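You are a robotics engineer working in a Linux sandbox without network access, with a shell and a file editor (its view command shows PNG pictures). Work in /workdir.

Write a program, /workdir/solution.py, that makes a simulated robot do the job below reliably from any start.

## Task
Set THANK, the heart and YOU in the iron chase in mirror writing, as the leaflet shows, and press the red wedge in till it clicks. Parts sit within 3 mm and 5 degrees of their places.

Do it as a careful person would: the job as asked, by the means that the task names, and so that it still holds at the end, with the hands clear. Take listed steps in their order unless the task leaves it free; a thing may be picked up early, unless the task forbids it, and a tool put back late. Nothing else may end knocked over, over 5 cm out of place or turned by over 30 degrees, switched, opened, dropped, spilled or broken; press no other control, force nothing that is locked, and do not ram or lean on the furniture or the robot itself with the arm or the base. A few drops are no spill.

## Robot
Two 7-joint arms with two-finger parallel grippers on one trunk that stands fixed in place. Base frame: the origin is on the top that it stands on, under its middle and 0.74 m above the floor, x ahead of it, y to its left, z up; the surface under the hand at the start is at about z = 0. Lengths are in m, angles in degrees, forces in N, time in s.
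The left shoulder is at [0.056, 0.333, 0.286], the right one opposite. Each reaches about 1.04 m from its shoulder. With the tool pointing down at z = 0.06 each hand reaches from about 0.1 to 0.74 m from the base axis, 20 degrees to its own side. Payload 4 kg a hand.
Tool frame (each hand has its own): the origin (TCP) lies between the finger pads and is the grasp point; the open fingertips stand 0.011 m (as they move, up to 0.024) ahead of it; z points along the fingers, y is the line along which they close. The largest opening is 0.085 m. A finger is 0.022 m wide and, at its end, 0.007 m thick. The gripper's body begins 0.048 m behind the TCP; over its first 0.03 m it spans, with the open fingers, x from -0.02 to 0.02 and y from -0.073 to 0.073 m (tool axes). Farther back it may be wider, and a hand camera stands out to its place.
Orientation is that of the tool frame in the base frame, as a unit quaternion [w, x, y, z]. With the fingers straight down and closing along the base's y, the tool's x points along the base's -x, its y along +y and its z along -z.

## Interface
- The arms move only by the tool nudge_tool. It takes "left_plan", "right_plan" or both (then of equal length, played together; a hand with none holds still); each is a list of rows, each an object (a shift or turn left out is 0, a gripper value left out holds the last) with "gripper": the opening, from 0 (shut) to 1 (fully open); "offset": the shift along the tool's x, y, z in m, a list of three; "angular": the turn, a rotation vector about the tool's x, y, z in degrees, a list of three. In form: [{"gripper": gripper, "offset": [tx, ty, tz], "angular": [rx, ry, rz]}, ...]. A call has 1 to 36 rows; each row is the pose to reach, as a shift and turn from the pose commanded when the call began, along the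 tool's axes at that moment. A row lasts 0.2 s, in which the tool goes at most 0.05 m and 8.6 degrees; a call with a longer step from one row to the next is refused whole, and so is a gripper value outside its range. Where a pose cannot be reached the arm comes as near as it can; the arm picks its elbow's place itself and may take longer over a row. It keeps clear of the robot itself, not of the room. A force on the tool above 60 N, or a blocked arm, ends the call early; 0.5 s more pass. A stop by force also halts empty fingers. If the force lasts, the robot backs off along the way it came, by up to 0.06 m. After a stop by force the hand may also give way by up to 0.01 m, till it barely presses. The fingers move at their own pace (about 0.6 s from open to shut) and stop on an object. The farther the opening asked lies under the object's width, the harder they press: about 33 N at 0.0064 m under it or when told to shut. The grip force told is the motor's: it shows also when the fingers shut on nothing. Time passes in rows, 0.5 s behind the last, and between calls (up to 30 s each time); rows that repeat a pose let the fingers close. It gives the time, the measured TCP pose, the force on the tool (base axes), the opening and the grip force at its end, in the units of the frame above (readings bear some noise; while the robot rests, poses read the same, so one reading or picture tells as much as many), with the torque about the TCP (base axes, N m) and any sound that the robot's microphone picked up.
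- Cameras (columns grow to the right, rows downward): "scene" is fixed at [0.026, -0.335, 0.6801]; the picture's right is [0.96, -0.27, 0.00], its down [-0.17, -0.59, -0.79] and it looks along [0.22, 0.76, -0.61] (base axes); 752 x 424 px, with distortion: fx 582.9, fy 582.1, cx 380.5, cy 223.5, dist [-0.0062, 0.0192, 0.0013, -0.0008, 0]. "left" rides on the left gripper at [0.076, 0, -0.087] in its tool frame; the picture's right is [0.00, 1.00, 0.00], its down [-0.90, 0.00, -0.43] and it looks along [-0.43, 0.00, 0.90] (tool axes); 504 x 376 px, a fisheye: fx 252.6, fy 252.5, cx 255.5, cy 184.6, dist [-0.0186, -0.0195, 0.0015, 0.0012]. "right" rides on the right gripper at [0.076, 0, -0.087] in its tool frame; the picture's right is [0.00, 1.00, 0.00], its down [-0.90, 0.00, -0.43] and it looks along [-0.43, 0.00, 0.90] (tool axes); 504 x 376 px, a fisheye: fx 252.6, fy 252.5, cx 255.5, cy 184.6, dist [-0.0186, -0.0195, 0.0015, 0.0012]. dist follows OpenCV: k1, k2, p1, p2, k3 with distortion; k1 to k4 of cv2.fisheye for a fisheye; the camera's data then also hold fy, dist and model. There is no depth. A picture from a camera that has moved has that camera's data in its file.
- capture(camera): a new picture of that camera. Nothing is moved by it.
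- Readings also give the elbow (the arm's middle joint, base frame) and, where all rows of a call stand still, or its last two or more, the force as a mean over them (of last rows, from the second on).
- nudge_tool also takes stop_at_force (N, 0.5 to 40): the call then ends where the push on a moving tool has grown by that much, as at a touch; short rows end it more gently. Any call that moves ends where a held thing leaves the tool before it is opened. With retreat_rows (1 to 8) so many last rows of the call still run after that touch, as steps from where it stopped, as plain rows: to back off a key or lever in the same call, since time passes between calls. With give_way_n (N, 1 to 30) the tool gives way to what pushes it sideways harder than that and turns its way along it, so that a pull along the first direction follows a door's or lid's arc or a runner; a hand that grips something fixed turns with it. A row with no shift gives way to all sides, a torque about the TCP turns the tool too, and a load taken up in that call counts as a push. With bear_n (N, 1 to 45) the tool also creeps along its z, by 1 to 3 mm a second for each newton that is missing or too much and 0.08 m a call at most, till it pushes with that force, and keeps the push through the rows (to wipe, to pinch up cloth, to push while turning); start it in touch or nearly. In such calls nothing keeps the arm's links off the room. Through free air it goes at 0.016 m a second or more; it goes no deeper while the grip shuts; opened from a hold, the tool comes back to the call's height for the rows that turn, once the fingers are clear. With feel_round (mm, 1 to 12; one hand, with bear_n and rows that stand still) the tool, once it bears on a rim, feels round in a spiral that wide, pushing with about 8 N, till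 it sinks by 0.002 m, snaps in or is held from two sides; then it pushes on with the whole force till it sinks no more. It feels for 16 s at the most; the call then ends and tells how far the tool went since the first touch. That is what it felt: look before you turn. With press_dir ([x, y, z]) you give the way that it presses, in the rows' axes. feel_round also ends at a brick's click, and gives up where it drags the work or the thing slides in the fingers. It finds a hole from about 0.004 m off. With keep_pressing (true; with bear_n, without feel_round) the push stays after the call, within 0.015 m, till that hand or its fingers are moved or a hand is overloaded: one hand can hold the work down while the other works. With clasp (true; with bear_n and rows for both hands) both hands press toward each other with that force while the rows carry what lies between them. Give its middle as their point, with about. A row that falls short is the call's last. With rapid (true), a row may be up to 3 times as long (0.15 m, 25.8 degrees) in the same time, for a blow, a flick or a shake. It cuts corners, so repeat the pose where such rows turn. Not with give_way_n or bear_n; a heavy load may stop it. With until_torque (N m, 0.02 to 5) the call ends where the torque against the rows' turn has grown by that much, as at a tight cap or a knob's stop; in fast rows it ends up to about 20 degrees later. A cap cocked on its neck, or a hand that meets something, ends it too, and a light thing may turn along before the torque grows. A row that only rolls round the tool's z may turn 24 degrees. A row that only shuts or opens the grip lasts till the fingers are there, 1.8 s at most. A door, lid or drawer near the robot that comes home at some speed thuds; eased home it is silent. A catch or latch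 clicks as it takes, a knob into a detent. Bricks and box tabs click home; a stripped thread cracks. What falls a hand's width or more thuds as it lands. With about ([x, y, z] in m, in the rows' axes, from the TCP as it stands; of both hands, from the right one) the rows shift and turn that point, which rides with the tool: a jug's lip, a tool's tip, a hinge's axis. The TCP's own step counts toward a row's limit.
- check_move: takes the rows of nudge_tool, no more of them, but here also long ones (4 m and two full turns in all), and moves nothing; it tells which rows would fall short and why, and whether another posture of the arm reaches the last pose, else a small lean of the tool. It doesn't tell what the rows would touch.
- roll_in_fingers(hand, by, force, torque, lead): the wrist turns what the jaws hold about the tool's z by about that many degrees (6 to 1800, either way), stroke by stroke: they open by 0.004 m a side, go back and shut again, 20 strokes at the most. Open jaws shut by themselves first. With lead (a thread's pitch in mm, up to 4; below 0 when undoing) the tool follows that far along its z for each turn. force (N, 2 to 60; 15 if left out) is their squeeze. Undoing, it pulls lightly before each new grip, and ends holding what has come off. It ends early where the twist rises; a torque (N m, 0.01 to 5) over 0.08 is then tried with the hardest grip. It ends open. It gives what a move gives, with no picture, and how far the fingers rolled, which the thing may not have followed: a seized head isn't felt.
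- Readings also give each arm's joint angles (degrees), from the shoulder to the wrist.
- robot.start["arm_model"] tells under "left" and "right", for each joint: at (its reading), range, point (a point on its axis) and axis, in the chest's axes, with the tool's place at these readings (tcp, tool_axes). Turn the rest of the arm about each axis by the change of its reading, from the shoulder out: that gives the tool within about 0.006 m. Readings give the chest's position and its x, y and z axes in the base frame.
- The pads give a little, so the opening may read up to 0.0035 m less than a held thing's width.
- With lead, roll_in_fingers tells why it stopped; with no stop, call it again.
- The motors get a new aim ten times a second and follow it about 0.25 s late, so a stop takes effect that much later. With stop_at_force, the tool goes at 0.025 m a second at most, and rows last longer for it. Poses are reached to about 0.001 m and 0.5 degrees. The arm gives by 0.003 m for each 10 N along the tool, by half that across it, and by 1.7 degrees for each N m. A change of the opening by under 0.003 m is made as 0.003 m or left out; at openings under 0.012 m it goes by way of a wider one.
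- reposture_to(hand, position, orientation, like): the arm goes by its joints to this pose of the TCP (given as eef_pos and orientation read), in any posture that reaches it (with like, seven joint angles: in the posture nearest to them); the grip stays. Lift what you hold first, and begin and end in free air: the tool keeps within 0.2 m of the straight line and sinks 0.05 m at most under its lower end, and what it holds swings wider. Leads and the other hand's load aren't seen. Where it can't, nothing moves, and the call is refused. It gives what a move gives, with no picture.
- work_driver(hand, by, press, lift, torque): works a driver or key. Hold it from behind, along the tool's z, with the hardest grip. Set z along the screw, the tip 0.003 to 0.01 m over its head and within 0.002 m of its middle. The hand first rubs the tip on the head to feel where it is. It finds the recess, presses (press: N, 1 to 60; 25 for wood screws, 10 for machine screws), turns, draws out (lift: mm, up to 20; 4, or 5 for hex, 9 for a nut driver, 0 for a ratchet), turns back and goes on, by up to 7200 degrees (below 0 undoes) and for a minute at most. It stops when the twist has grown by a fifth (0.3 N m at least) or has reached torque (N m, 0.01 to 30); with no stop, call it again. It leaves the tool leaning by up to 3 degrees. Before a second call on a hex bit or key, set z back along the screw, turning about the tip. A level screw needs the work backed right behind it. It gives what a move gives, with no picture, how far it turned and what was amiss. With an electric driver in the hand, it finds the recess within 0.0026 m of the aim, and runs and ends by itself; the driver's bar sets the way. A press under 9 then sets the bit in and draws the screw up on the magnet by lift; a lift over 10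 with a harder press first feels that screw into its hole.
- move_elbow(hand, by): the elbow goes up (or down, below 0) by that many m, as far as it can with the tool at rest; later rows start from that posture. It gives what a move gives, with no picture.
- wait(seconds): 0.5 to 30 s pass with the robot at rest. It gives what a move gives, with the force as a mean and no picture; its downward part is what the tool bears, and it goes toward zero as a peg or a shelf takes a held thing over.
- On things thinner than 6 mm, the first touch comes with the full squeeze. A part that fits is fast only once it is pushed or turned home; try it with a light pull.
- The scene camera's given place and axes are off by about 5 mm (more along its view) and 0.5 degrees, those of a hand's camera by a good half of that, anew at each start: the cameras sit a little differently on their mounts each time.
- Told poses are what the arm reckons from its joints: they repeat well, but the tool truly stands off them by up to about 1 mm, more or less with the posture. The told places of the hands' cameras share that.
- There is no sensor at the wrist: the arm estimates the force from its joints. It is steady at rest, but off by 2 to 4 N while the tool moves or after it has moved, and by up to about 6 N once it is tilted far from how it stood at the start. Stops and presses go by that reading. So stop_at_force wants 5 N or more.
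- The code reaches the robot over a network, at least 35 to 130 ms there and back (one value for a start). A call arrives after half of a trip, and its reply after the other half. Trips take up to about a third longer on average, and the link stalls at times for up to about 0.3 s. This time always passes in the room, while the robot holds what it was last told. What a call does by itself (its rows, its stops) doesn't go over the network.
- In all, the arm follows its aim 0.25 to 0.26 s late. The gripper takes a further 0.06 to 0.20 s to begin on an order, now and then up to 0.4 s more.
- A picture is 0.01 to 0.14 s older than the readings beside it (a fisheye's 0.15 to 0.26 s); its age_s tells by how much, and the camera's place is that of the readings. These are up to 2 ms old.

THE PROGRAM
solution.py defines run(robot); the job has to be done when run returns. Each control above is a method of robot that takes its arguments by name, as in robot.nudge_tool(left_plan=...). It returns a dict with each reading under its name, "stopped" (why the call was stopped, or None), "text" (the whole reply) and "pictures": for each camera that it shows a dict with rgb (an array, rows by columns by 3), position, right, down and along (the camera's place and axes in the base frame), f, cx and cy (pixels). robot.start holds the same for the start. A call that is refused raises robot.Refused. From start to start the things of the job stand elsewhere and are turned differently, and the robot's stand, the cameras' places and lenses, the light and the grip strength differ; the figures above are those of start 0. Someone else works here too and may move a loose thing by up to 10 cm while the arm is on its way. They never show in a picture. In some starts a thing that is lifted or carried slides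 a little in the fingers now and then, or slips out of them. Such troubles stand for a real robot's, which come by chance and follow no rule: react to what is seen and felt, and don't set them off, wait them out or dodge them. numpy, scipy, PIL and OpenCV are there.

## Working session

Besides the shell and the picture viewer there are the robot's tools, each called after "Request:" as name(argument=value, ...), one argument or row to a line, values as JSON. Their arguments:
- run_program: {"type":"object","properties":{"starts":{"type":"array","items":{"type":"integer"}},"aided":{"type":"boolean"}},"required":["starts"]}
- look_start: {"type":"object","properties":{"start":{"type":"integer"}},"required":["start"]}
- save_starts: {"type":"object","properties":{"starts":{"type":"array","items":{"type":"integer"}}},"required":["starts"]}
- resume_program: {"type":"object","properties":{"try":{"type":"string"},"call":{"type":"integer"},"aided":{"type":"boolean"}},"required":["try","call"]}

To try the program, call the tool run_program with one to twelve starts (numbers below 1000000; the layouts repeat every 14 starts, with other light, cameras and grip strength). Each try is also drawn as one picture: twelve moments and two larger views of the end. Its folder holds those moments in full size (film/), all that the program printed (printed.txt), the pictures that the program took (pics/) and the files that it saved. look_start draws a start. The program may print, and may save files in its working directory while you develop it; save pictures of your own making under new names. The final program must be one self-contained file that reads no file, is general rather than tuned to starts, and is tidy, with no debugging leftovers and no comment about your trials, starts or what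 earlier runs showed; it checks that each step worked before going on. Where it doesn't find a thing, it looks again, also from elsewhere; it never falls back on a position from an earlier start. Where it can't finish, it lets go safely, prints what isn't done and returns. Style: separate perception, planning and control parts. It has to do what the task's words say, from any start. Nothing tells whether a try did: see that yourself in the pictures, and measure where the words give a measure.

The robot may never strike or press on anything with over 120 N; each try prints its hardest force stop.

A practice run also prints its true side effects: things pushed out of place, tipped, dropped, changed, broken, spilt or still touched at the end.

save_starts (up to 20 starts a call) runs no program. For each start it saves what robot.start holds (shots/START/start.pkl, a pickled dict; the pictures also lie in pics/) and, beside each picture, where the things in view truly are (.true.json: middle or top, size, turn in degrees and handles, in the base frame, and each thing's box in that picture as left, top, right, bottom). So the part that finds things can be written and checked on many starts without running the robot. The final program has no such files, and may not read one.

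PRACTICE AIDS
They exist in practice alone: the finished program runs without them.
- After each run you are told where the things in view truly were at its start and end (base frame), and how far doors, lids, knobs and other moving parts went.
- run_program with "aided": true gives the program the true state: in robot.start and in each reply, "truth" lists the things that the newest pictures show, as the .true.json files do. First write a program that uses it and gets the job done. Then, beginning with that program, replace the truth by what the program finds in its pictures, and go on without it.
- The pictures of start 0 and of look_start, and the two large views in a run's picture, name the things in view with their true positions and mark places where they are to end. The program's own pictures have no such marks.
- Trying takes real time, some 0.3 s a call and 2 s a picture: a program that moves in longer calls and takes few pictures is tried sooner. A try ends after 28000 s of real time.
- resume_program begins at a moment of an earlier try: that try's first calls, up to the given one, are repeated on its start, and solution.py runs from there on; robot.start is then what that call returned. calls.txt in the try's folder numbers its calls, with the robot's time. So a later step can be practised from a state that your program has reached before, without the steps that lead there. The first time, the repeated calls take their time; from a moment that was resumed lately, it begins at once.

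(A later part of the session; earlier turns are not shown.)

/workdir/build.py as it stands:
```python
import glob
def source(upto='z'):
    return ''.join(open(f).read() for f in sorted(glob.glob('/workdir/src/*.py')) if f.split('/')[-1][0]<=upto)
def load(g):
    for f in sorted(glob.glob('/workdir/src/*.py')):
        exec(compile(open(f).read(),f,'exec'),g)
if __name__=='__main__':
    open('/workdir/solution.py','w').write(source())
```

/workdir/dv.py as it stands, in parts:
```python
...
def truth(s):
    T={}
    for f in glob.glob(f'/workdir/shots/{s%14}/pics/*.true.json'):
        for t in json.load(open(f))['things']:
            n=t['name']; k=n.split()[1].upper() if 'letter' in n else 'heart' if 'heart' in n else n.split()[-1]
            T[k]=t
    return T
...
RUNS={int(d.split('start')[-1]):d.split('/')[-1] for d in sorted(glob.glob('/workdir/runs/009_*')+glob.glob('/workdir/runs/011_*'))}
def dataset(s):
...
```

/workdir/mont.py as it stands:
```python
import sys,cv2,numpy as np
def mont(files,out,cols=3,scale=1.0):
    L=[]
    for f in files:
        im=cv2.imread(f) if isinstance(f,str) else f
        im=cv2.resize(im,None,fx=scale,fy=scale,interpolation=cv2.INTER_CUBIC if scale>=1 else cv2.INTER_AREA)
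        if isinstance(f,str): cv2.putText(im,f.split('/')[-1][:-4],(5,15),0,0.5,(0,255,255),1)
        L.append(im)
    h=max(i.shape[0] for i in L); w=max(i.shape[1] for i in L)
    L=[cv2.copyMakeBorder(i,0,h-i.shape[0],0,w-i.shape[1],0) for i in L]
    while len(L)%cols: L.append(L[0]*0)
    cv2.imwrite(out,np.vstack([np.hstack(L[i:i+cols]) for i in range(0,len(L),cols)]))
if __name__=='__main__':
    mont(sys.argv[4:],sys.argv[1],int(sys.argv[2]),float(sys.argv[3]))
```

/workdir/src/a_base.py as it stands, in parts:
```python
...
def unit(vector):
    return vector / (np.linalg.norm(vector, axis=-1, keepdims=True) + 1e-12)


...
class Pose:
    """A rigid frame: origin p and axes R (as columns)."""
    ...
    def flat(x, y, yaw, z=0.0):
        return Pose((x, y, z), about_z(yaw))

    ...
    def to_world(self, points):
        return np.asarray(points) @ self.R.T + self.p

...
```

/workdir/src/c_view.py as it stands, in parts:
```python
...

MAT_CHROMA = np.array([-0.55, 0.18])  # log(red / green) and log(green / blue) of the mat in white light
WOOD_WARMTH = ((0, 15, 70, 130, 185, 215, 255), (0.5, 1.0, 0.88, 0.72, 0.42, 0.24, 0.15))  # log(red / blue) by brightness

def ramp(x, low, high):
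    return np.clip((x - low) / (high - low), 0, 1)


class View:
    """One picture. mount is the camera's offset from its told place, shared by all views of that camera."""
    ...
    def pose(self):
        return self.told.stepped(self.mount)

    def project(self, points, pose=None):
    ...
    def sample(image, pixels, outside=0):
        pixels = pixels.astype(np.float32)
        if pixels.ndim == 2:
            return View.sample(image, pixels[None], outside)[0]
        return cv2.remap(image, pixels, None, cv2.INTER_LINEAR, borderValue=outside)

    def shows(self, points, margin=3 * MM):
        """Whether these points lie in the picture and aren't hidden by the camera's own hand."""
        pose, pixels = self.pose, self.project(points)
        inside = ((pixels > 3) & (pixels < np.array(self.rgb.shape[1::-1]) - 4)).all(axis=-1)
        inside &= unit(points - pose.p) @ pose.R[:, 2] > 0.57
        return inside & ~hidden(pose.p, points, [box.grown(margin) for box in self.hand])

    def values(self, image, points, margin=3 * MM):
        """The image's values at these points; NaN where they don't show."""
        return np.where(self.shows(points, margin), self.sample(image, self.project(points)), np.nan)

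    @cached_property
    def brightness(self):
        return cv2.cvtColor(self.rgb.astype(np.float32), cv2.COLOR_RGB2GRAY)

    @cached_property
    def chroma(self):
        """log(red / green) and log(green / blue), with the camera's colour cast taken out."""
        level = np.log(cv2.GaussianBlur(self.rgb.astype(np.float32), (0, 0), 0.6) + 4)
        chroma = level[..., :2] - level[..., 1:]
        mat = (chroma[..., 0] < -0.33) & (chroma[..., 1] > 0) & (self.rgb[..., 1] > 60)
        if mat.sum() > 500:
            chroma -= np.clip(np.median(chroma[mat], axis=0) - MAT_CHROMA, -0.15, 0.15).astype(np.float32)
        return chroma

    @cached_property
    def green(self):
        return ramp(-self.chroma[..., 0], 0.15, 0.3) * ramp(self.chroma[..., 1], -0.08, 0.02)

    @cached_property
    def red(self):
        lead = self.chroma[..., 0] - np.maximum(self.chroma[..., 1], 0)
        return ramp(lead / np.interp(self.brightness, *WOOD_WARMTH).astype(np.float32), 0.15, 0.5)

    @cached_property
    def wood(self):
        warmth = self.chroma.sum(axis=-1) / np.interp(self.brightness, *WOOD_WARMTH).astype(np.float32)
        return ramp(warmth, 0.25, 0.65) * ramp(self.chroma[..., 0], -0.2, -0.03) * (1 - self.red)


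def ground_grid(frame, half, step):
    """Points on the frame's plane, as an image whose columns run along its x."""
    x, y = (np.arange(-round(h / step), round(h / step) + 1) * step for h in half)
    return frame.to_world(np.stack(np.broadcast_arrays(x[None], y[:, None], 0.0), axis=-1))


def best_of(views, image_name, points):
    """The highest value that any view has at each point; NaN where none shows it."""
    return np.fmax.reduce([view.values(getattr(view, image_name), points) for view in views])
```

View /workdir/v/m.png

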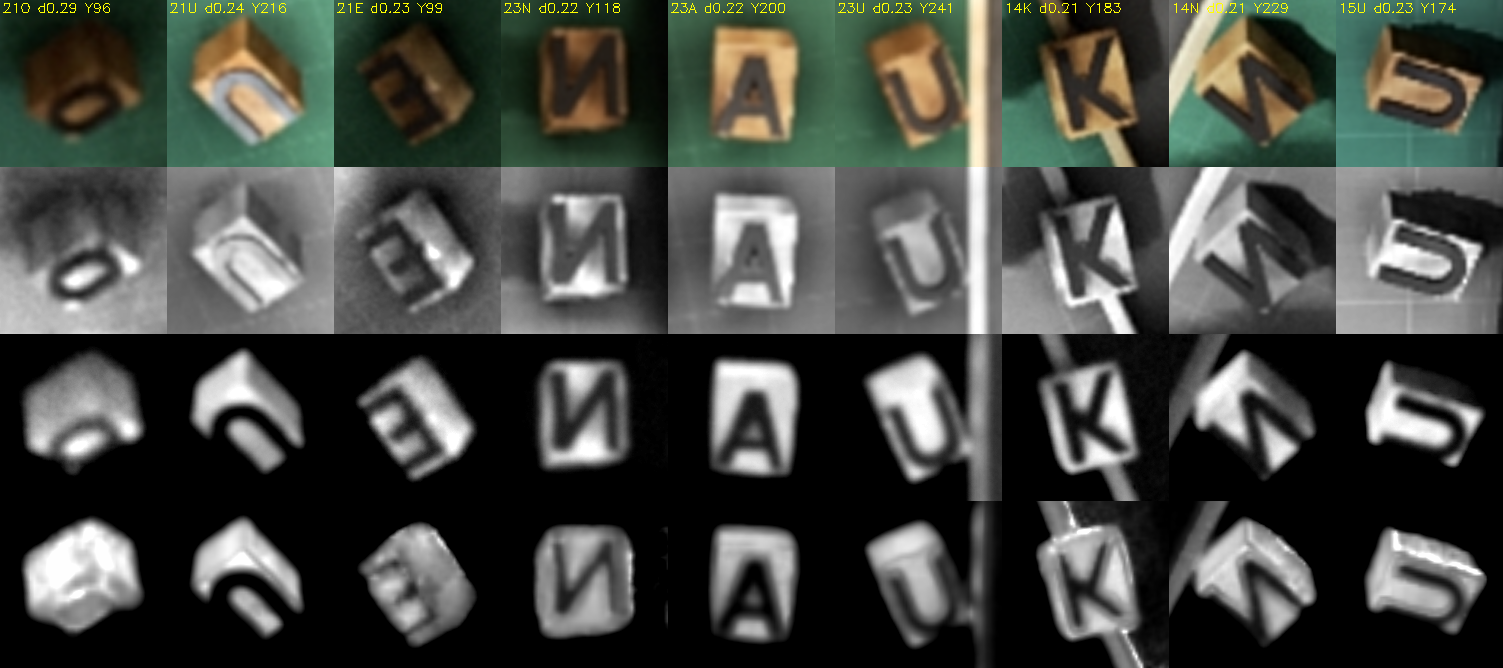

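```bash
cd /workdir && python3 - <<'E'
s=open('src/c_view.py').read()
a=s.index('    @cached_property\n    def chroma'); b=s.index('def ground_grid')
s=s[:a]+'''    @cached_property
    def tints(self):
        """Red minus green and green minus blue, with the camera's colour cast taken out."""
        rgb = cv2.GaussianBlur(self.rgb.astype(np.float32), (0, 0), 0.6)
        ratios, lit = -np.diff(np.log(rgb + 4), axis=-1), (self.brightness > 55) & (self.brightness < 190)
        cast, mat = np.zeros(2), lit & (ratios[..., 0] < -0.33) & (ratios[..., 1] > 0)
        if mat.sum() > 500:
            cast = np.clip(np.median(ratios[mat], axis=0) - MAT_RATIOS, -0.15, 0.15)
        grey = lit & (np.abs(ratios - cast) < 0.09).all(axis=-1)
        if grey.sum() > 8000:
            cast = np.median(ratios[grey], axis=0)
        return -np.diff(rgb * np.exp([-cast[0], 0, cast[1]]).astype(np.float32), axis=-1)

    @cached_property
    def warm(self):
        """A mix of the tints that is 0 on all greys and on the mat, and grows with the light on wood and on red."""
        return self.tints @ np.float32([0.39, 1])

    @cached_property
    def full_warmth(self):
        """How warm wood would be at each pixel's brightness."""
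        return np.interp(cv2.GaussianBlur(self.brightness, (0, 0), 1.3), *WOOD_WARMTH).astype(np.float32)

    @cached_property
    def green(self):
        return ramp(-self.tints[..., 0] / (self.brightness + 6), 0.14, 0.28)

    @cached_property
    def red(self):
        return ramp(self.tints @ np.float32([1, -1.4]) / (self.full_warmth + 3), 0.3, 0.9)

    @cached_property
    def wood(self):
        return ramp(self.warm / self.full_warmth, 0.22, 0.72) * (1 - self.red)


'''+s[b:]
a=s.index('MAT_CHROMA'); b=s.index('def ramp')
s=s[:a]+'''MAT_RATIOS = np.array([-0.55, 0.18])  # log(red / green) and log(green / blue) of the mat in white light
WOOD_WARMTH = ((0, 12, 40, 80, 130, 180, 215, 255), (6, 11, 30, 48, 66, 54, 38, 24))  # View.warm of wood by brightness


'''+s[b:]
open('src/c_view.py','w').write(s)
E
cat > t.py <<'E'
from dv import *
D={k:[] for k in ('side','top','cream','table','mat','wedge','heart','chase')}
for s in sorted(RUNS):
    V,b,c,l=dataset(s); T=truth(s)
    for v in V[3:]:
        def add(k,P):
            P=np.array(P).reshape(-1,3); ok=v.shows(P)&(np.linalg.norm(P-v.pose.p,axis=1)<0.27)
            if ok.any():
                px=v.project(P[ok]); D[k].append(np.c_[v.sample(v.warm,px),v.sample(v.tints,px)@[1,-1.4],v.sample(v.brightness,px)])
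        for k,t in T.items():
            if k in SHAPES and t['tilt']==0:
                P=Pose.flat(*t['centre'][:2],t['yaw']*DEG,t['centre'][2]); h=SHAPES[k].half
                for ax in (0,1):
                    for sg in (-1,1):
                        q=np.eye(3)[ax]*sg*h[ax]
                        if unit(v.pose.p-P.to_world(q))@P.R[:,ax]*sg>0.35: add('wedge' if k=='wedge' else 'side',P.to_world([q+np.eye(3)[1-ax]*o*MM+UP*z*MM for o in (-4,4) for z in (-4,2)]))
                if k=='wedge': add(k,P.to_world([(x*MM,y*MM,h[2]) for x in (-4,4) for y in (-8,0,8)]))
                if k=='heart': add(k,P.to_world([(x*MM,y*MM,h[2]) for x in (-4,4) for y in (0,4)]))
                if k=='T': add('top',P.to_world([(x*MM,y*MM,9*MM) for x in (-6,6) for y in (-8,0)]))
            if k in SHAPES and t['tilt']==90 and k!='wedge': add('top',[np.r_[t['centre'][:2],t['foot_top_z'][1]]+o for o in np.random.uniform(-.004,.004,(4,3))*(1,1,0)])
        add('cream',b.to_world([(x,y,BOARD_TOP) for x in np.linspace(-.3,.3,9) for y in (-.117,.117)]))
        add('mat',b.to_world([(x,y,BOARD_TOP) for x in np.linspace(-.29,.29,9) for y in (-.1,.1)]))
        add('table',b.to_world([(x,y,0) for x in (-.36,.36,-.4,.4) for y in (-.15,-.05,.05,.1)]+[(x,-.165,0) for x in (-.25,.2,.25)]))
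        add('chase',c.to_world([(x,y,CHASE_RIM) for x in (-.05,0,.05,.1) for y in (-.02,.02)]))
cols=dict(side=(0,140,255),top=(0,220,255),cream=(255,255,255),table=(130,130,130),mat=(0,200,0),wedge=(0,0,255),heart=(120,120,255),chase=(255,120,0))
ims=[np.zeros((420,770,3),np.uint8) for _ in range(2)]
for k in D:
    A=np.vstack(D[k])
    for w,r,y in A[np.random.permutation(len(A))[:700]]:
        cv2.circle(ims[0],(int(y*3),int(360-w*4)),1,cols[k],-1); cv2.circle(ims[1],(int(y*3),int(280-r*2)),1,cols[k],-1)
X=np.arange(256); W=np.interp(X,*WOOD_WARMTH)
for k in (1,.72,.22): cv2.polylines(ims[0],[np.int32(np.c_[X*3,360-W*k*4])],False,(200,200,0))
for k in (.3,.9): cv2.polylines(ims[1],[np.int32(np.c_[X*3,280-(W+3)*k*2])],False,(200,200,0))
mont(ims,'v/m.png',2)
E
python3 t.py
```

```text
(no output)
```

View /workdir/v/m.png

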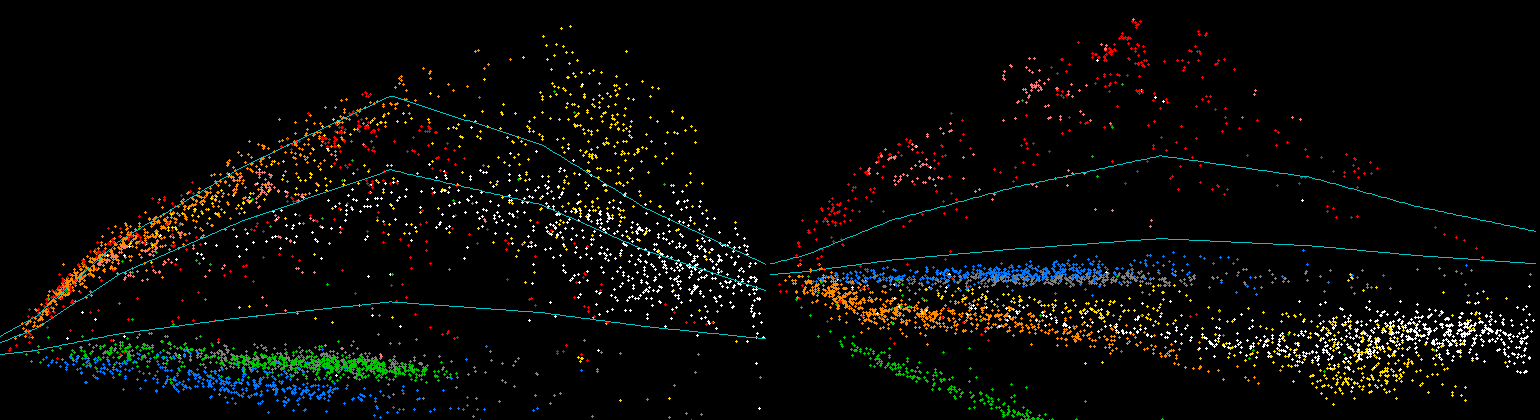

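```bash
cd /workdir && ls && wc -l src/*.py && cat src/a_base.py src/b_a_model.py
```

```text
__pycache__
build.py
calib0.py
collect.py
dev.py
dv.py
mont.py
pics
rec.py
runs
shots
solution.py
src
start0
t.py
v
x0.npy
  121 src/a_base.py
   75 src/b_a_model.py
   63 src/b_type.py
  112 src/c_view.py
  199 src/d_fixture.py
  215 src/e_pieces.py
  113 src/g_reach.py
   72 src/k_arm.py
  970 total
"""Sets THANK, the heart and YOU in the iron chase in mirror writing and locks the line with the wedge.

Lengths are in metres, angles in radians unless a name says degrees, poses are in the robot's base frame.
A piece's own frame has x along the line of type, y towards the head of its letter and z out of its face.
"""
import copy
import itertools
import math
from dataclasses import dataclass, field
from functools import cached_property

import cv2
import numpy as np
from scipy.ndimage import maximum_filter
from scipy.optimize import least_squares
from scipy.spatial.transform import Rotation

MM = 0.001
DEG = math.pi / 180
UP = np.array([0.0, 0.0, 1.0])

# ======================================================================================================
# Geometry
# ======================================================================================================


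def turn(vector):
    """Rotation matrix of a rotation vector."""
    return cv2.Rodrigues(np.asarray(vector, float))[0]


def turn_vector(matrix):
    return Rotation.from_matrix(matrix).as_rotvec()


def about_z(angle):
    return turn(UP * angle)


def unit(vector):
    return vector / (np.linalg.norm(vector, axis=-1, keepdims=True) + 1e-12)


def wrap(angle):
    return (angle + math.pi) % (2 * math.pi) - math.pi


def angle_between(a, b):
    return math.acos(np.clip(unit(a) @ unit(b), -1, 1))


class Pose:
    """A rigid frame: origin p and axes R (as columns)."""

    def __init__(self, p=(0, 0, 0), R=np.eye(3)):
        self.p, self.R = np.array(p, float), np.array(R, float)

    @staticmethod
    def flat(x, y, yaw, z=0.0):
        return Pose((x, y, z), about_z(yaw))

    def __mul__(self, other):
        return Pose(self.p + self.R @ other.p, self.R @ other.R)

    def inverse(self):
        return Pose(-self.R.T @ self.p, self.R.T)

    def to_world(self, points):
        return np.asarray(points) @ self.R.T + self.p

    def to_local(self, points):
        return (np.asarray(points) - self.p) @ self.R

    def shifted(self, shift):
        return Pose(self.p + shift, self.R)

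    def stepped(self, step):
        """Shifted by step[:3] and turned by step[3:], both along its own axes."""
        return self * Pose(step[:3], turn(step[3:]))

    @property
    def yaw(self):
        return math.atan2(self.R[1, 0], self.R[0, 0])

    def angle_to(self, other):
        return math.acos(np.clip((np.trace(self.R.T @ other.R) - 1) / 2, -1, 1))


CORNERS = np.array(list(itertools.product((-1.0, 1.0), repeat=3)))


class Box:
    def __init__(self, pose, half):
        self.pose, self.half = pose, np.array(half, float)

    def moved(self, frame):
        return Box(frame * self.pose, self.half)

    def grown(self, margin):
        return Box(self.pose, self.half + margin)

    def corners(self):
        return self.pose.to_world(CORNERS * self.half)

    def distance(self, points):
        """Signed distance of points from the surface, below 0 inside."""
        q = np.abs(self.pose.to_local(points)) - self.half
        return np.linalg.norm(np.maximum(q, 0), axis=-1) + np.minimum(q.max(axis=-1), 0)

    def hit(self, origin, rays):
        """How far along each ray the box is met; infinite for a miss."""
        o, d = self.pose.to_local(origin), rays @ self.pose.R + 1e-12
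        a, b = (-self.half - o) / d, (self.half - o) / d
        near, far = np.minimum(a, b).max(axis=-1), np.maximum(a, b).min(axis=-1)
        return np.where((near < far) & (near > 0), near, np.inf)


def hidden(eye, points, boxes):
    """Whether any of the boxes stands between the eye and each point."""
    rays = points - eye
    return np.any([box.hit(eye, rays) < 1 for box in boxes] + [np.zeros(points.shape[:-1], bool)], axis=0)


# ======================================================================================================
# The shapes of the things and of the hand
# ======================================================================================================

BOARD_HALF = np.array([310, 120]) * MM
MAT_HALF = np.array([304, 114]) * MM
MAT_GRID = 25.4 * MM
BOARD_TOP = 9 * MM

CHASE_HALF = np.array([119.5, 26.5]) * MM  # the chase's x runs from the wedge's end to the start of the line
CHANNEL_HALF = np.array([107.5, 14.5]) * MM
CHASE_FLOOR = BOARD_TOP + 5 * MM
CHASE_RIM = BOARD_TOP + 16 * MM

PAGE_WIDTH, PAGE_LENGTH, PAGE_LEAN = 420 * MM, 315 * MM, 33 * DEG

CAMERA_ON_TOOL = np.array([76, 0, -87]) * MM
FULL_OPENING = 85 * MM
PAD_HALF_WIDTH = 11 * MM


def span(x, y, z):
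    """The box between these limits, given in millimetres."""
    low, high = np.sort([x, y, z], axis=1).T * MM
    return Box(Pose((low + high) / 2), (high - low) / 2)


def tip_advance(opening):
    """How far the fingertips stand ahead of the TCP."""
    return np.interp(opening / MM, (0, 28, 42, 64.5, 85), (23.7, 23.3, 22.0, 17.6, 10.6)) * MM


def gripper_boxes(opening):
    """Pads, their backs, the links and the palm, in the tool frame."""
    gap, tip = opening / 2 / MM, tip_advance(opening) / MM
    parts = ((11, gap, gap + 7, tip - 38, tip), (11, gap + 7, gap + 13, tip - 45, tip - 6),
             (19, gap - 3, min(gap + 32, 76), -50, tip - 41))
    return [span((-x, x), (s * inner, s * outer), z) for x, inner, outer, *z in parts for s in (-1, 1)] + [
        span((-20, 20), (-74, 74), (-100, -46))]


def hand_boxes(opening):
    """The gripper with the wrist, the connector, the camera and its housing."""
    return gripper_boxes(opening) + [
        span((-40, 40), (-40, 40), (-350, -95)), span((-56, -20), (-30, 30), (-125, -83)),
        span((20, 100), (-17, 17), (-117, -83)), span((30, 77), (-46, 46), (-175, -145))]


TABLE = span((-1000, 1000), (-1000, 1000), (-100, 0))
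ROBOT_BOXES = [span((-120, 75), (-50, 50), (0, 90)), span((-20, 20), (-20, 20), (0, 900))] + [
    span((20, 100), (y - 40, y + 40), (0, 340)) for y in (-330, 330)]


def chase_boxes(chase):
    (x, y), (inner_x, inner_y) = CHASE_HALF / MM, CHANNEL_HALF / MM
    z = (BOARD_TOP / MM, CHASE_RIM / MM)
    walls = [span((-x, x), (s * inner_y, s * y), z) for s in (-1, 1)]
    ends = [span((s * inner_x, s * x), (-y, y), z) for s in (-1, 1)]
    return [box.moved(chase) for box in walls + ends + [span((-x, x), (-y, y), (z[0], CHASE_FLOOR / MM))]]


def board_box(board):
    return Box(board.shifted(UP * BOARD_TOP / 2), (*BOARD_HALF, BOARD_TOP / 2))


def page_frame(leaflet):
    """The leaflet's page: z runs up it from the middle of its foot, x into it."""
    return leaflet * Pose(R=turn((0, PAGE_LEAN, 0)))


def leaflet_box(leaflet):
    side = PAGE_WIDTH / 2 / MM + 3
    return span((-3, 20), (-side, side), (0, PAGE_LENGTH / MM)).moved(page_frame(leaflet))
```

```bash
cd /workdir && cat src/b_type.py src/c_view.py
```

```text
def arc(centre, radii, start, end, power=1.0):
    """Points on an ellipse between two angles in degrees; a power below 1 squares it off."""
    angles = np.linspace(start, end, 2 + abs(end - start) // 20) * DEG
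    circle = np.stack([np.cos(angles), np.sin(angles)], axis=1)
    return (np.sign(circle) * np.abs(circle) ** power * radii + centre).tolist()


def mirrored(half):
    return half + [(-x, y) for x, y in reversed(half)]


def half_turned(half):
    return half + [(-x, -y) for x, y in half]


# Width of each block and the outline of its raised face in millimetres, as seen from above: in mirror writing.
FACES = {
    "T": (19, mirrored([(8, 11.8), (8, 7.9), (2, 7.9), (2, -11.8)])),
    "H": (22, mirrored([(5.5, 2), (5.5, 11.8), (9.5, 11.8), (9.5, -11.8), (5.5, -11.8), (5.5, -2)])),
    "A": (23, mirrored([(0, 6), (2.7, -1.8), (0, -1.8), (0, -6), (4.3, -6), (6, -11.8), (10, -11.8), (2.8, 11.8),
                        (0, 11.8)])),
    "N": (22, half_turned([(-9.5, -11.8), (-9.5, 11.8), (-5.6, 11.8), (-5.6, -4), (5, 11.8)])),
    "K": (21, [(9, 11.8), (5, 11.8), (5, 2.3), (-4, 11.8), (-8.8, 11.8), (-0.7, 2), (-8.8, -11.8), (-4, -11.8),
               (2.3, -2), (5, -4), (5, -11.8), (9, -11.8)]),
    "heart": (26, mirrored([(0, 8)] + arc((5.6, 5.5), (6, 6), 140, -35) + [(0, -12)])),
    "Y": (22, mirrored([(0, 4), (5.3, 11.6), (10, 11.6), (2, -0.3), (2, -11.8)])),
    "O": (20, arc((0, 0), (8.8, 11.9), 0, 360, 0.8) + arc((0, 0), (4.6, 7.7), 360, 0, 0.8)),
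    "U": (20, mirrored(arc((0, -3), (4.6, 4.6), -90, 0) + [(4.6, 11.8), (8.5, 11.8)]
                       + arc((0, -3), (8.5, 8.6), 0, -90))),
    "S": (18, half_turned(arc((0, 5), (7.2, 6.9), 150, -70) + arc((0, -5), (3.2, 2.9), 110, 330))),
    "E": (17, [(7, 11.8), (-7, 11.8), (-7, 7.8), (3, 7.8), (3, 2), (-5, 2), (-5, -2), (3, -2), (3, -7.8), (-7, -7.8),
               (-7, -11.8), (7, -11.8)]),
}
LINE = ("T", "H", "A", "N", "K", "heart", "Y", "O", "U", "wedge")
SAME_TURNED_ROUND = ("H", "N", "O", "S", "wedge")
RELIEF = 2.5 * MM
CHAMFER = 3.5 * MM
WOOD, RED, DARK = (255, 0), (0, 255), (0, 0)  # shares of wood colour and of red
SKIN = np.array([p for p in itertools.product(np.linspace(-1, 1, 7), repeat=3) if np.sort(np.abs(p))[1] == 1])


class Shape:
    """A kind of piece about the middle of its bounding box: a convex body and, on type, a raised face."""

    def __init__(self, name, size, outline=()):
        self.name, self.half = name, np.array(size) * MM / 2
        self.body, self.skin = CORNERS * self.half, SKIN * self.half
        self.face = np.array([[(x * MM, y * MM, self.half[2] - RELIEF * k) for x, y in outline] for k in (1, 0.5, 0)])
        self.body_colour, self.face_colour = RED if name == "wedge" else WOOD, RED if name == "heart" else DARK
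        top = CORNERS[:, 2] > 0
        if outline:
            self.body[top, 2] -= RELIEF
        if name == "wedge":
            foot, inward = self.body[~top], CORNERS[~top] * (-1, 0, 0)
            self.body = np.vstack([self.body[top], foot + UP * CHAMFER, foot + inward * CHAMFER])
        self.middle = -UP * RELIEF / 2 * bool(outline)


SHAPES = {name: Shape(name, (width, 28, 23), outline) for name, (width, outline) in FACES.items()}
SHAPES["wedge"] = Shape("wedge", (18, 28, 20))
PLAIN_BLOCK = Shape("block", (23.5, 23.5, 22))


# ======================================================================================================
# Perception: pictures
# ======================================================================================================

MAT_RATIOS = np.array([-0.55, 0.18])  # log(red / green) and log(green / blue) of the mat in white light
WOOD_WARMTH = ((0, 12, 40, 80, 130, 180, 215, 255), (6, 11, 30, 48, 66, 54, 38, 24))  # View.warm of wood by brightness


def ramp(x, low, high):
    return np.clip((x - low) / (high - low), 0, 1)


class View:
    """One picture. mount is the camera's offset from its told place, shared by all views of that camera."""

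    def __init__(self, picture, mount, hand=()):
        self.rgb, self.mount, self.hand = picture["rgb"], mount, list(hand)
        u, _, vt = np.linalg.svd(np.stack([picture[k] for k in ("right", "down", "along")], axis=1))
        self.told = Pose(picture["position"], u @ vt)
        self.focal = np.array([picture["f"], picture.get("fy", picture["f"])])
        self.centre = np.array([picture["cx"], picture["cy"]])
        self.dist = np.r_[picture.get("dist", []), np.zeros(5)]
        self.fisheye = picture.get("model") == "fisheye"

    @property
    def pose(self):
        return self.told.stepped(self.mount)

    def project(self, points, pose=None):
        q, k = (pose or self.pose).to_local(points), self.dist
        if self.fisheye:
            r = np.hypot(q[..., 0], q[..., 1]) + 1e-12
            a = np.minimum(np.arctan2(r, q[..., 2]), 1.5)
            s = a * a
            xy = q[..., :2] * (a * (1 + s * (k[0] + s * (k[1] + s * (k[2] + s * k[3])))) / r)[..., None]
        else:
            xy = np.clip(q[..., :2] / np.maximum(q[..., 2:], 1e-3), -1.2, 1.2)
            x, y = xy[..., 0], xy[..., 1]
            s = x * x + y * y
            skew = np.stack([2 * k[2] * x * y + k[3] * (s + 2 * x * x), 2 * k[3] * x * y + k[2] * (s + 2 * y * y)], -1)
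            xy = xy * (1 + s * (k[0] + s * (k[1] + s * k[4])))[..., None] + skew
        return xy * self.focal + self.centre

    @staticmethod
    def sample(image, pixels, outside=0):
        pixels = pixels.astype(np.float32)
        if pixels.ndim == 2:
            return View.sample(image, pixels[None], outside)[0]
        return cv2.remap(image, pixels, None, cv2.INTER_LINEAR, borderValue=outside)

    def shows(self, points, margin=3 * MM):
        """Whether these points lie in the picture and aren't hidden by the camera's own hand."""
        pose, pixels = self.pose, self.project(points)
        inside = ((pixels > 3) & (pixels < np.array(self.rgb.shape[1::-1]) - 4)).all(axis=-1)
        inside &= unit(points - pose.p) @ pose.R[:, 2] > 0.57
        return inside & ~hidden(pose.p, points, [box.grown(margin) for box in self.hand])

    def values(self, image, points, margin=3 * MM):
        """The image's values at these points; NaN where they don't show."""
        return np.where(self.shows(points, margin), self.sample(image, self.project(points)), np.nan)

    @cached_property
    def brightness(self):
        return cv2.cvtColor(self.rgb.astype(np.float32), cv2.COLOR_RGB2GRAY)

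    @cached_property
    def tints(self):
        """Red minus green and green minus blue, with the camera's colour cast taken out."""
        rgb = cv2.GaussianBlur(self.rgb.astype(np.float32), (0, 0), 0.6)
        ratios, lit = -np.diff(np.log(rgb + 4), axis=-1), (self.brightness > 55) & (self.brightness < 190)
        cast, mat = np.zeros(2), lit & (ratios[..., 0] < -0.33) & (ratios[..., 1] > 0)
        if mat.sum() > 500:
            cast = np.clip(np.median(ratios[mat], axis=0) - MAT_RATIOS, -0.15, 0.15)
        grey = lit & (np.abs(ratios - cast) < 0.09).all(axis=-1)
        if grey.sum() > 8000:
            cast = np.median(ratios[grey], axis=0)
        return -np.diff(rgb * np.exp([-cast[0], 0, cast[1]]).astype(np.float32), axis=-1)

    @cached_property
    def warm(self):
        """A mix of the tints that is 0 on all greys and on the mat, and grows with the light on wood and on red."""
        return self.tints @ np.float32([0.39, 1])

    @cached_property
    def full_warmth(self):
        """How warm wood would be at each pixel's brightness."""
        return np.interp(cv2.GaussianBlur(self.brightness, (0, 0), 1.3), *WOOD_WARMTH).astype(np.float32)

    @cached_property
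    def green(self):
        return ramp(-self.tints[..., 0] / (self.brightness + 6), 0.14, 0.28)

    @cached_property
    def red(self):
        return ramp(self.tints @ np.float32([1, -1.4]) / (self.full_warmth + 3), 0.3, 0.9)

    @cached_property
    def wood(self):
        return ramp(self.warm / self.full_warmth, 0.22, 0.72) * (1 - self.red)


def ground_grid(frame, half, step):
    """Points on the frame's plane, as an image whose columns run along its x."""
    x, y = (np.arange(-round(h / step), round(h / step) + 1) * step for h in half)
    return frame.to_world(np.stack(np.broadcast_arrays(x[None], y[:, None], 0.0), axis=-1))


def best_of(views, image_name, points):
    """The highest value that any view has at each point; NaN where none shows it."""
    return np.fmax.reduce([view.values(getattr(view, image_name), points) for view in views])
```

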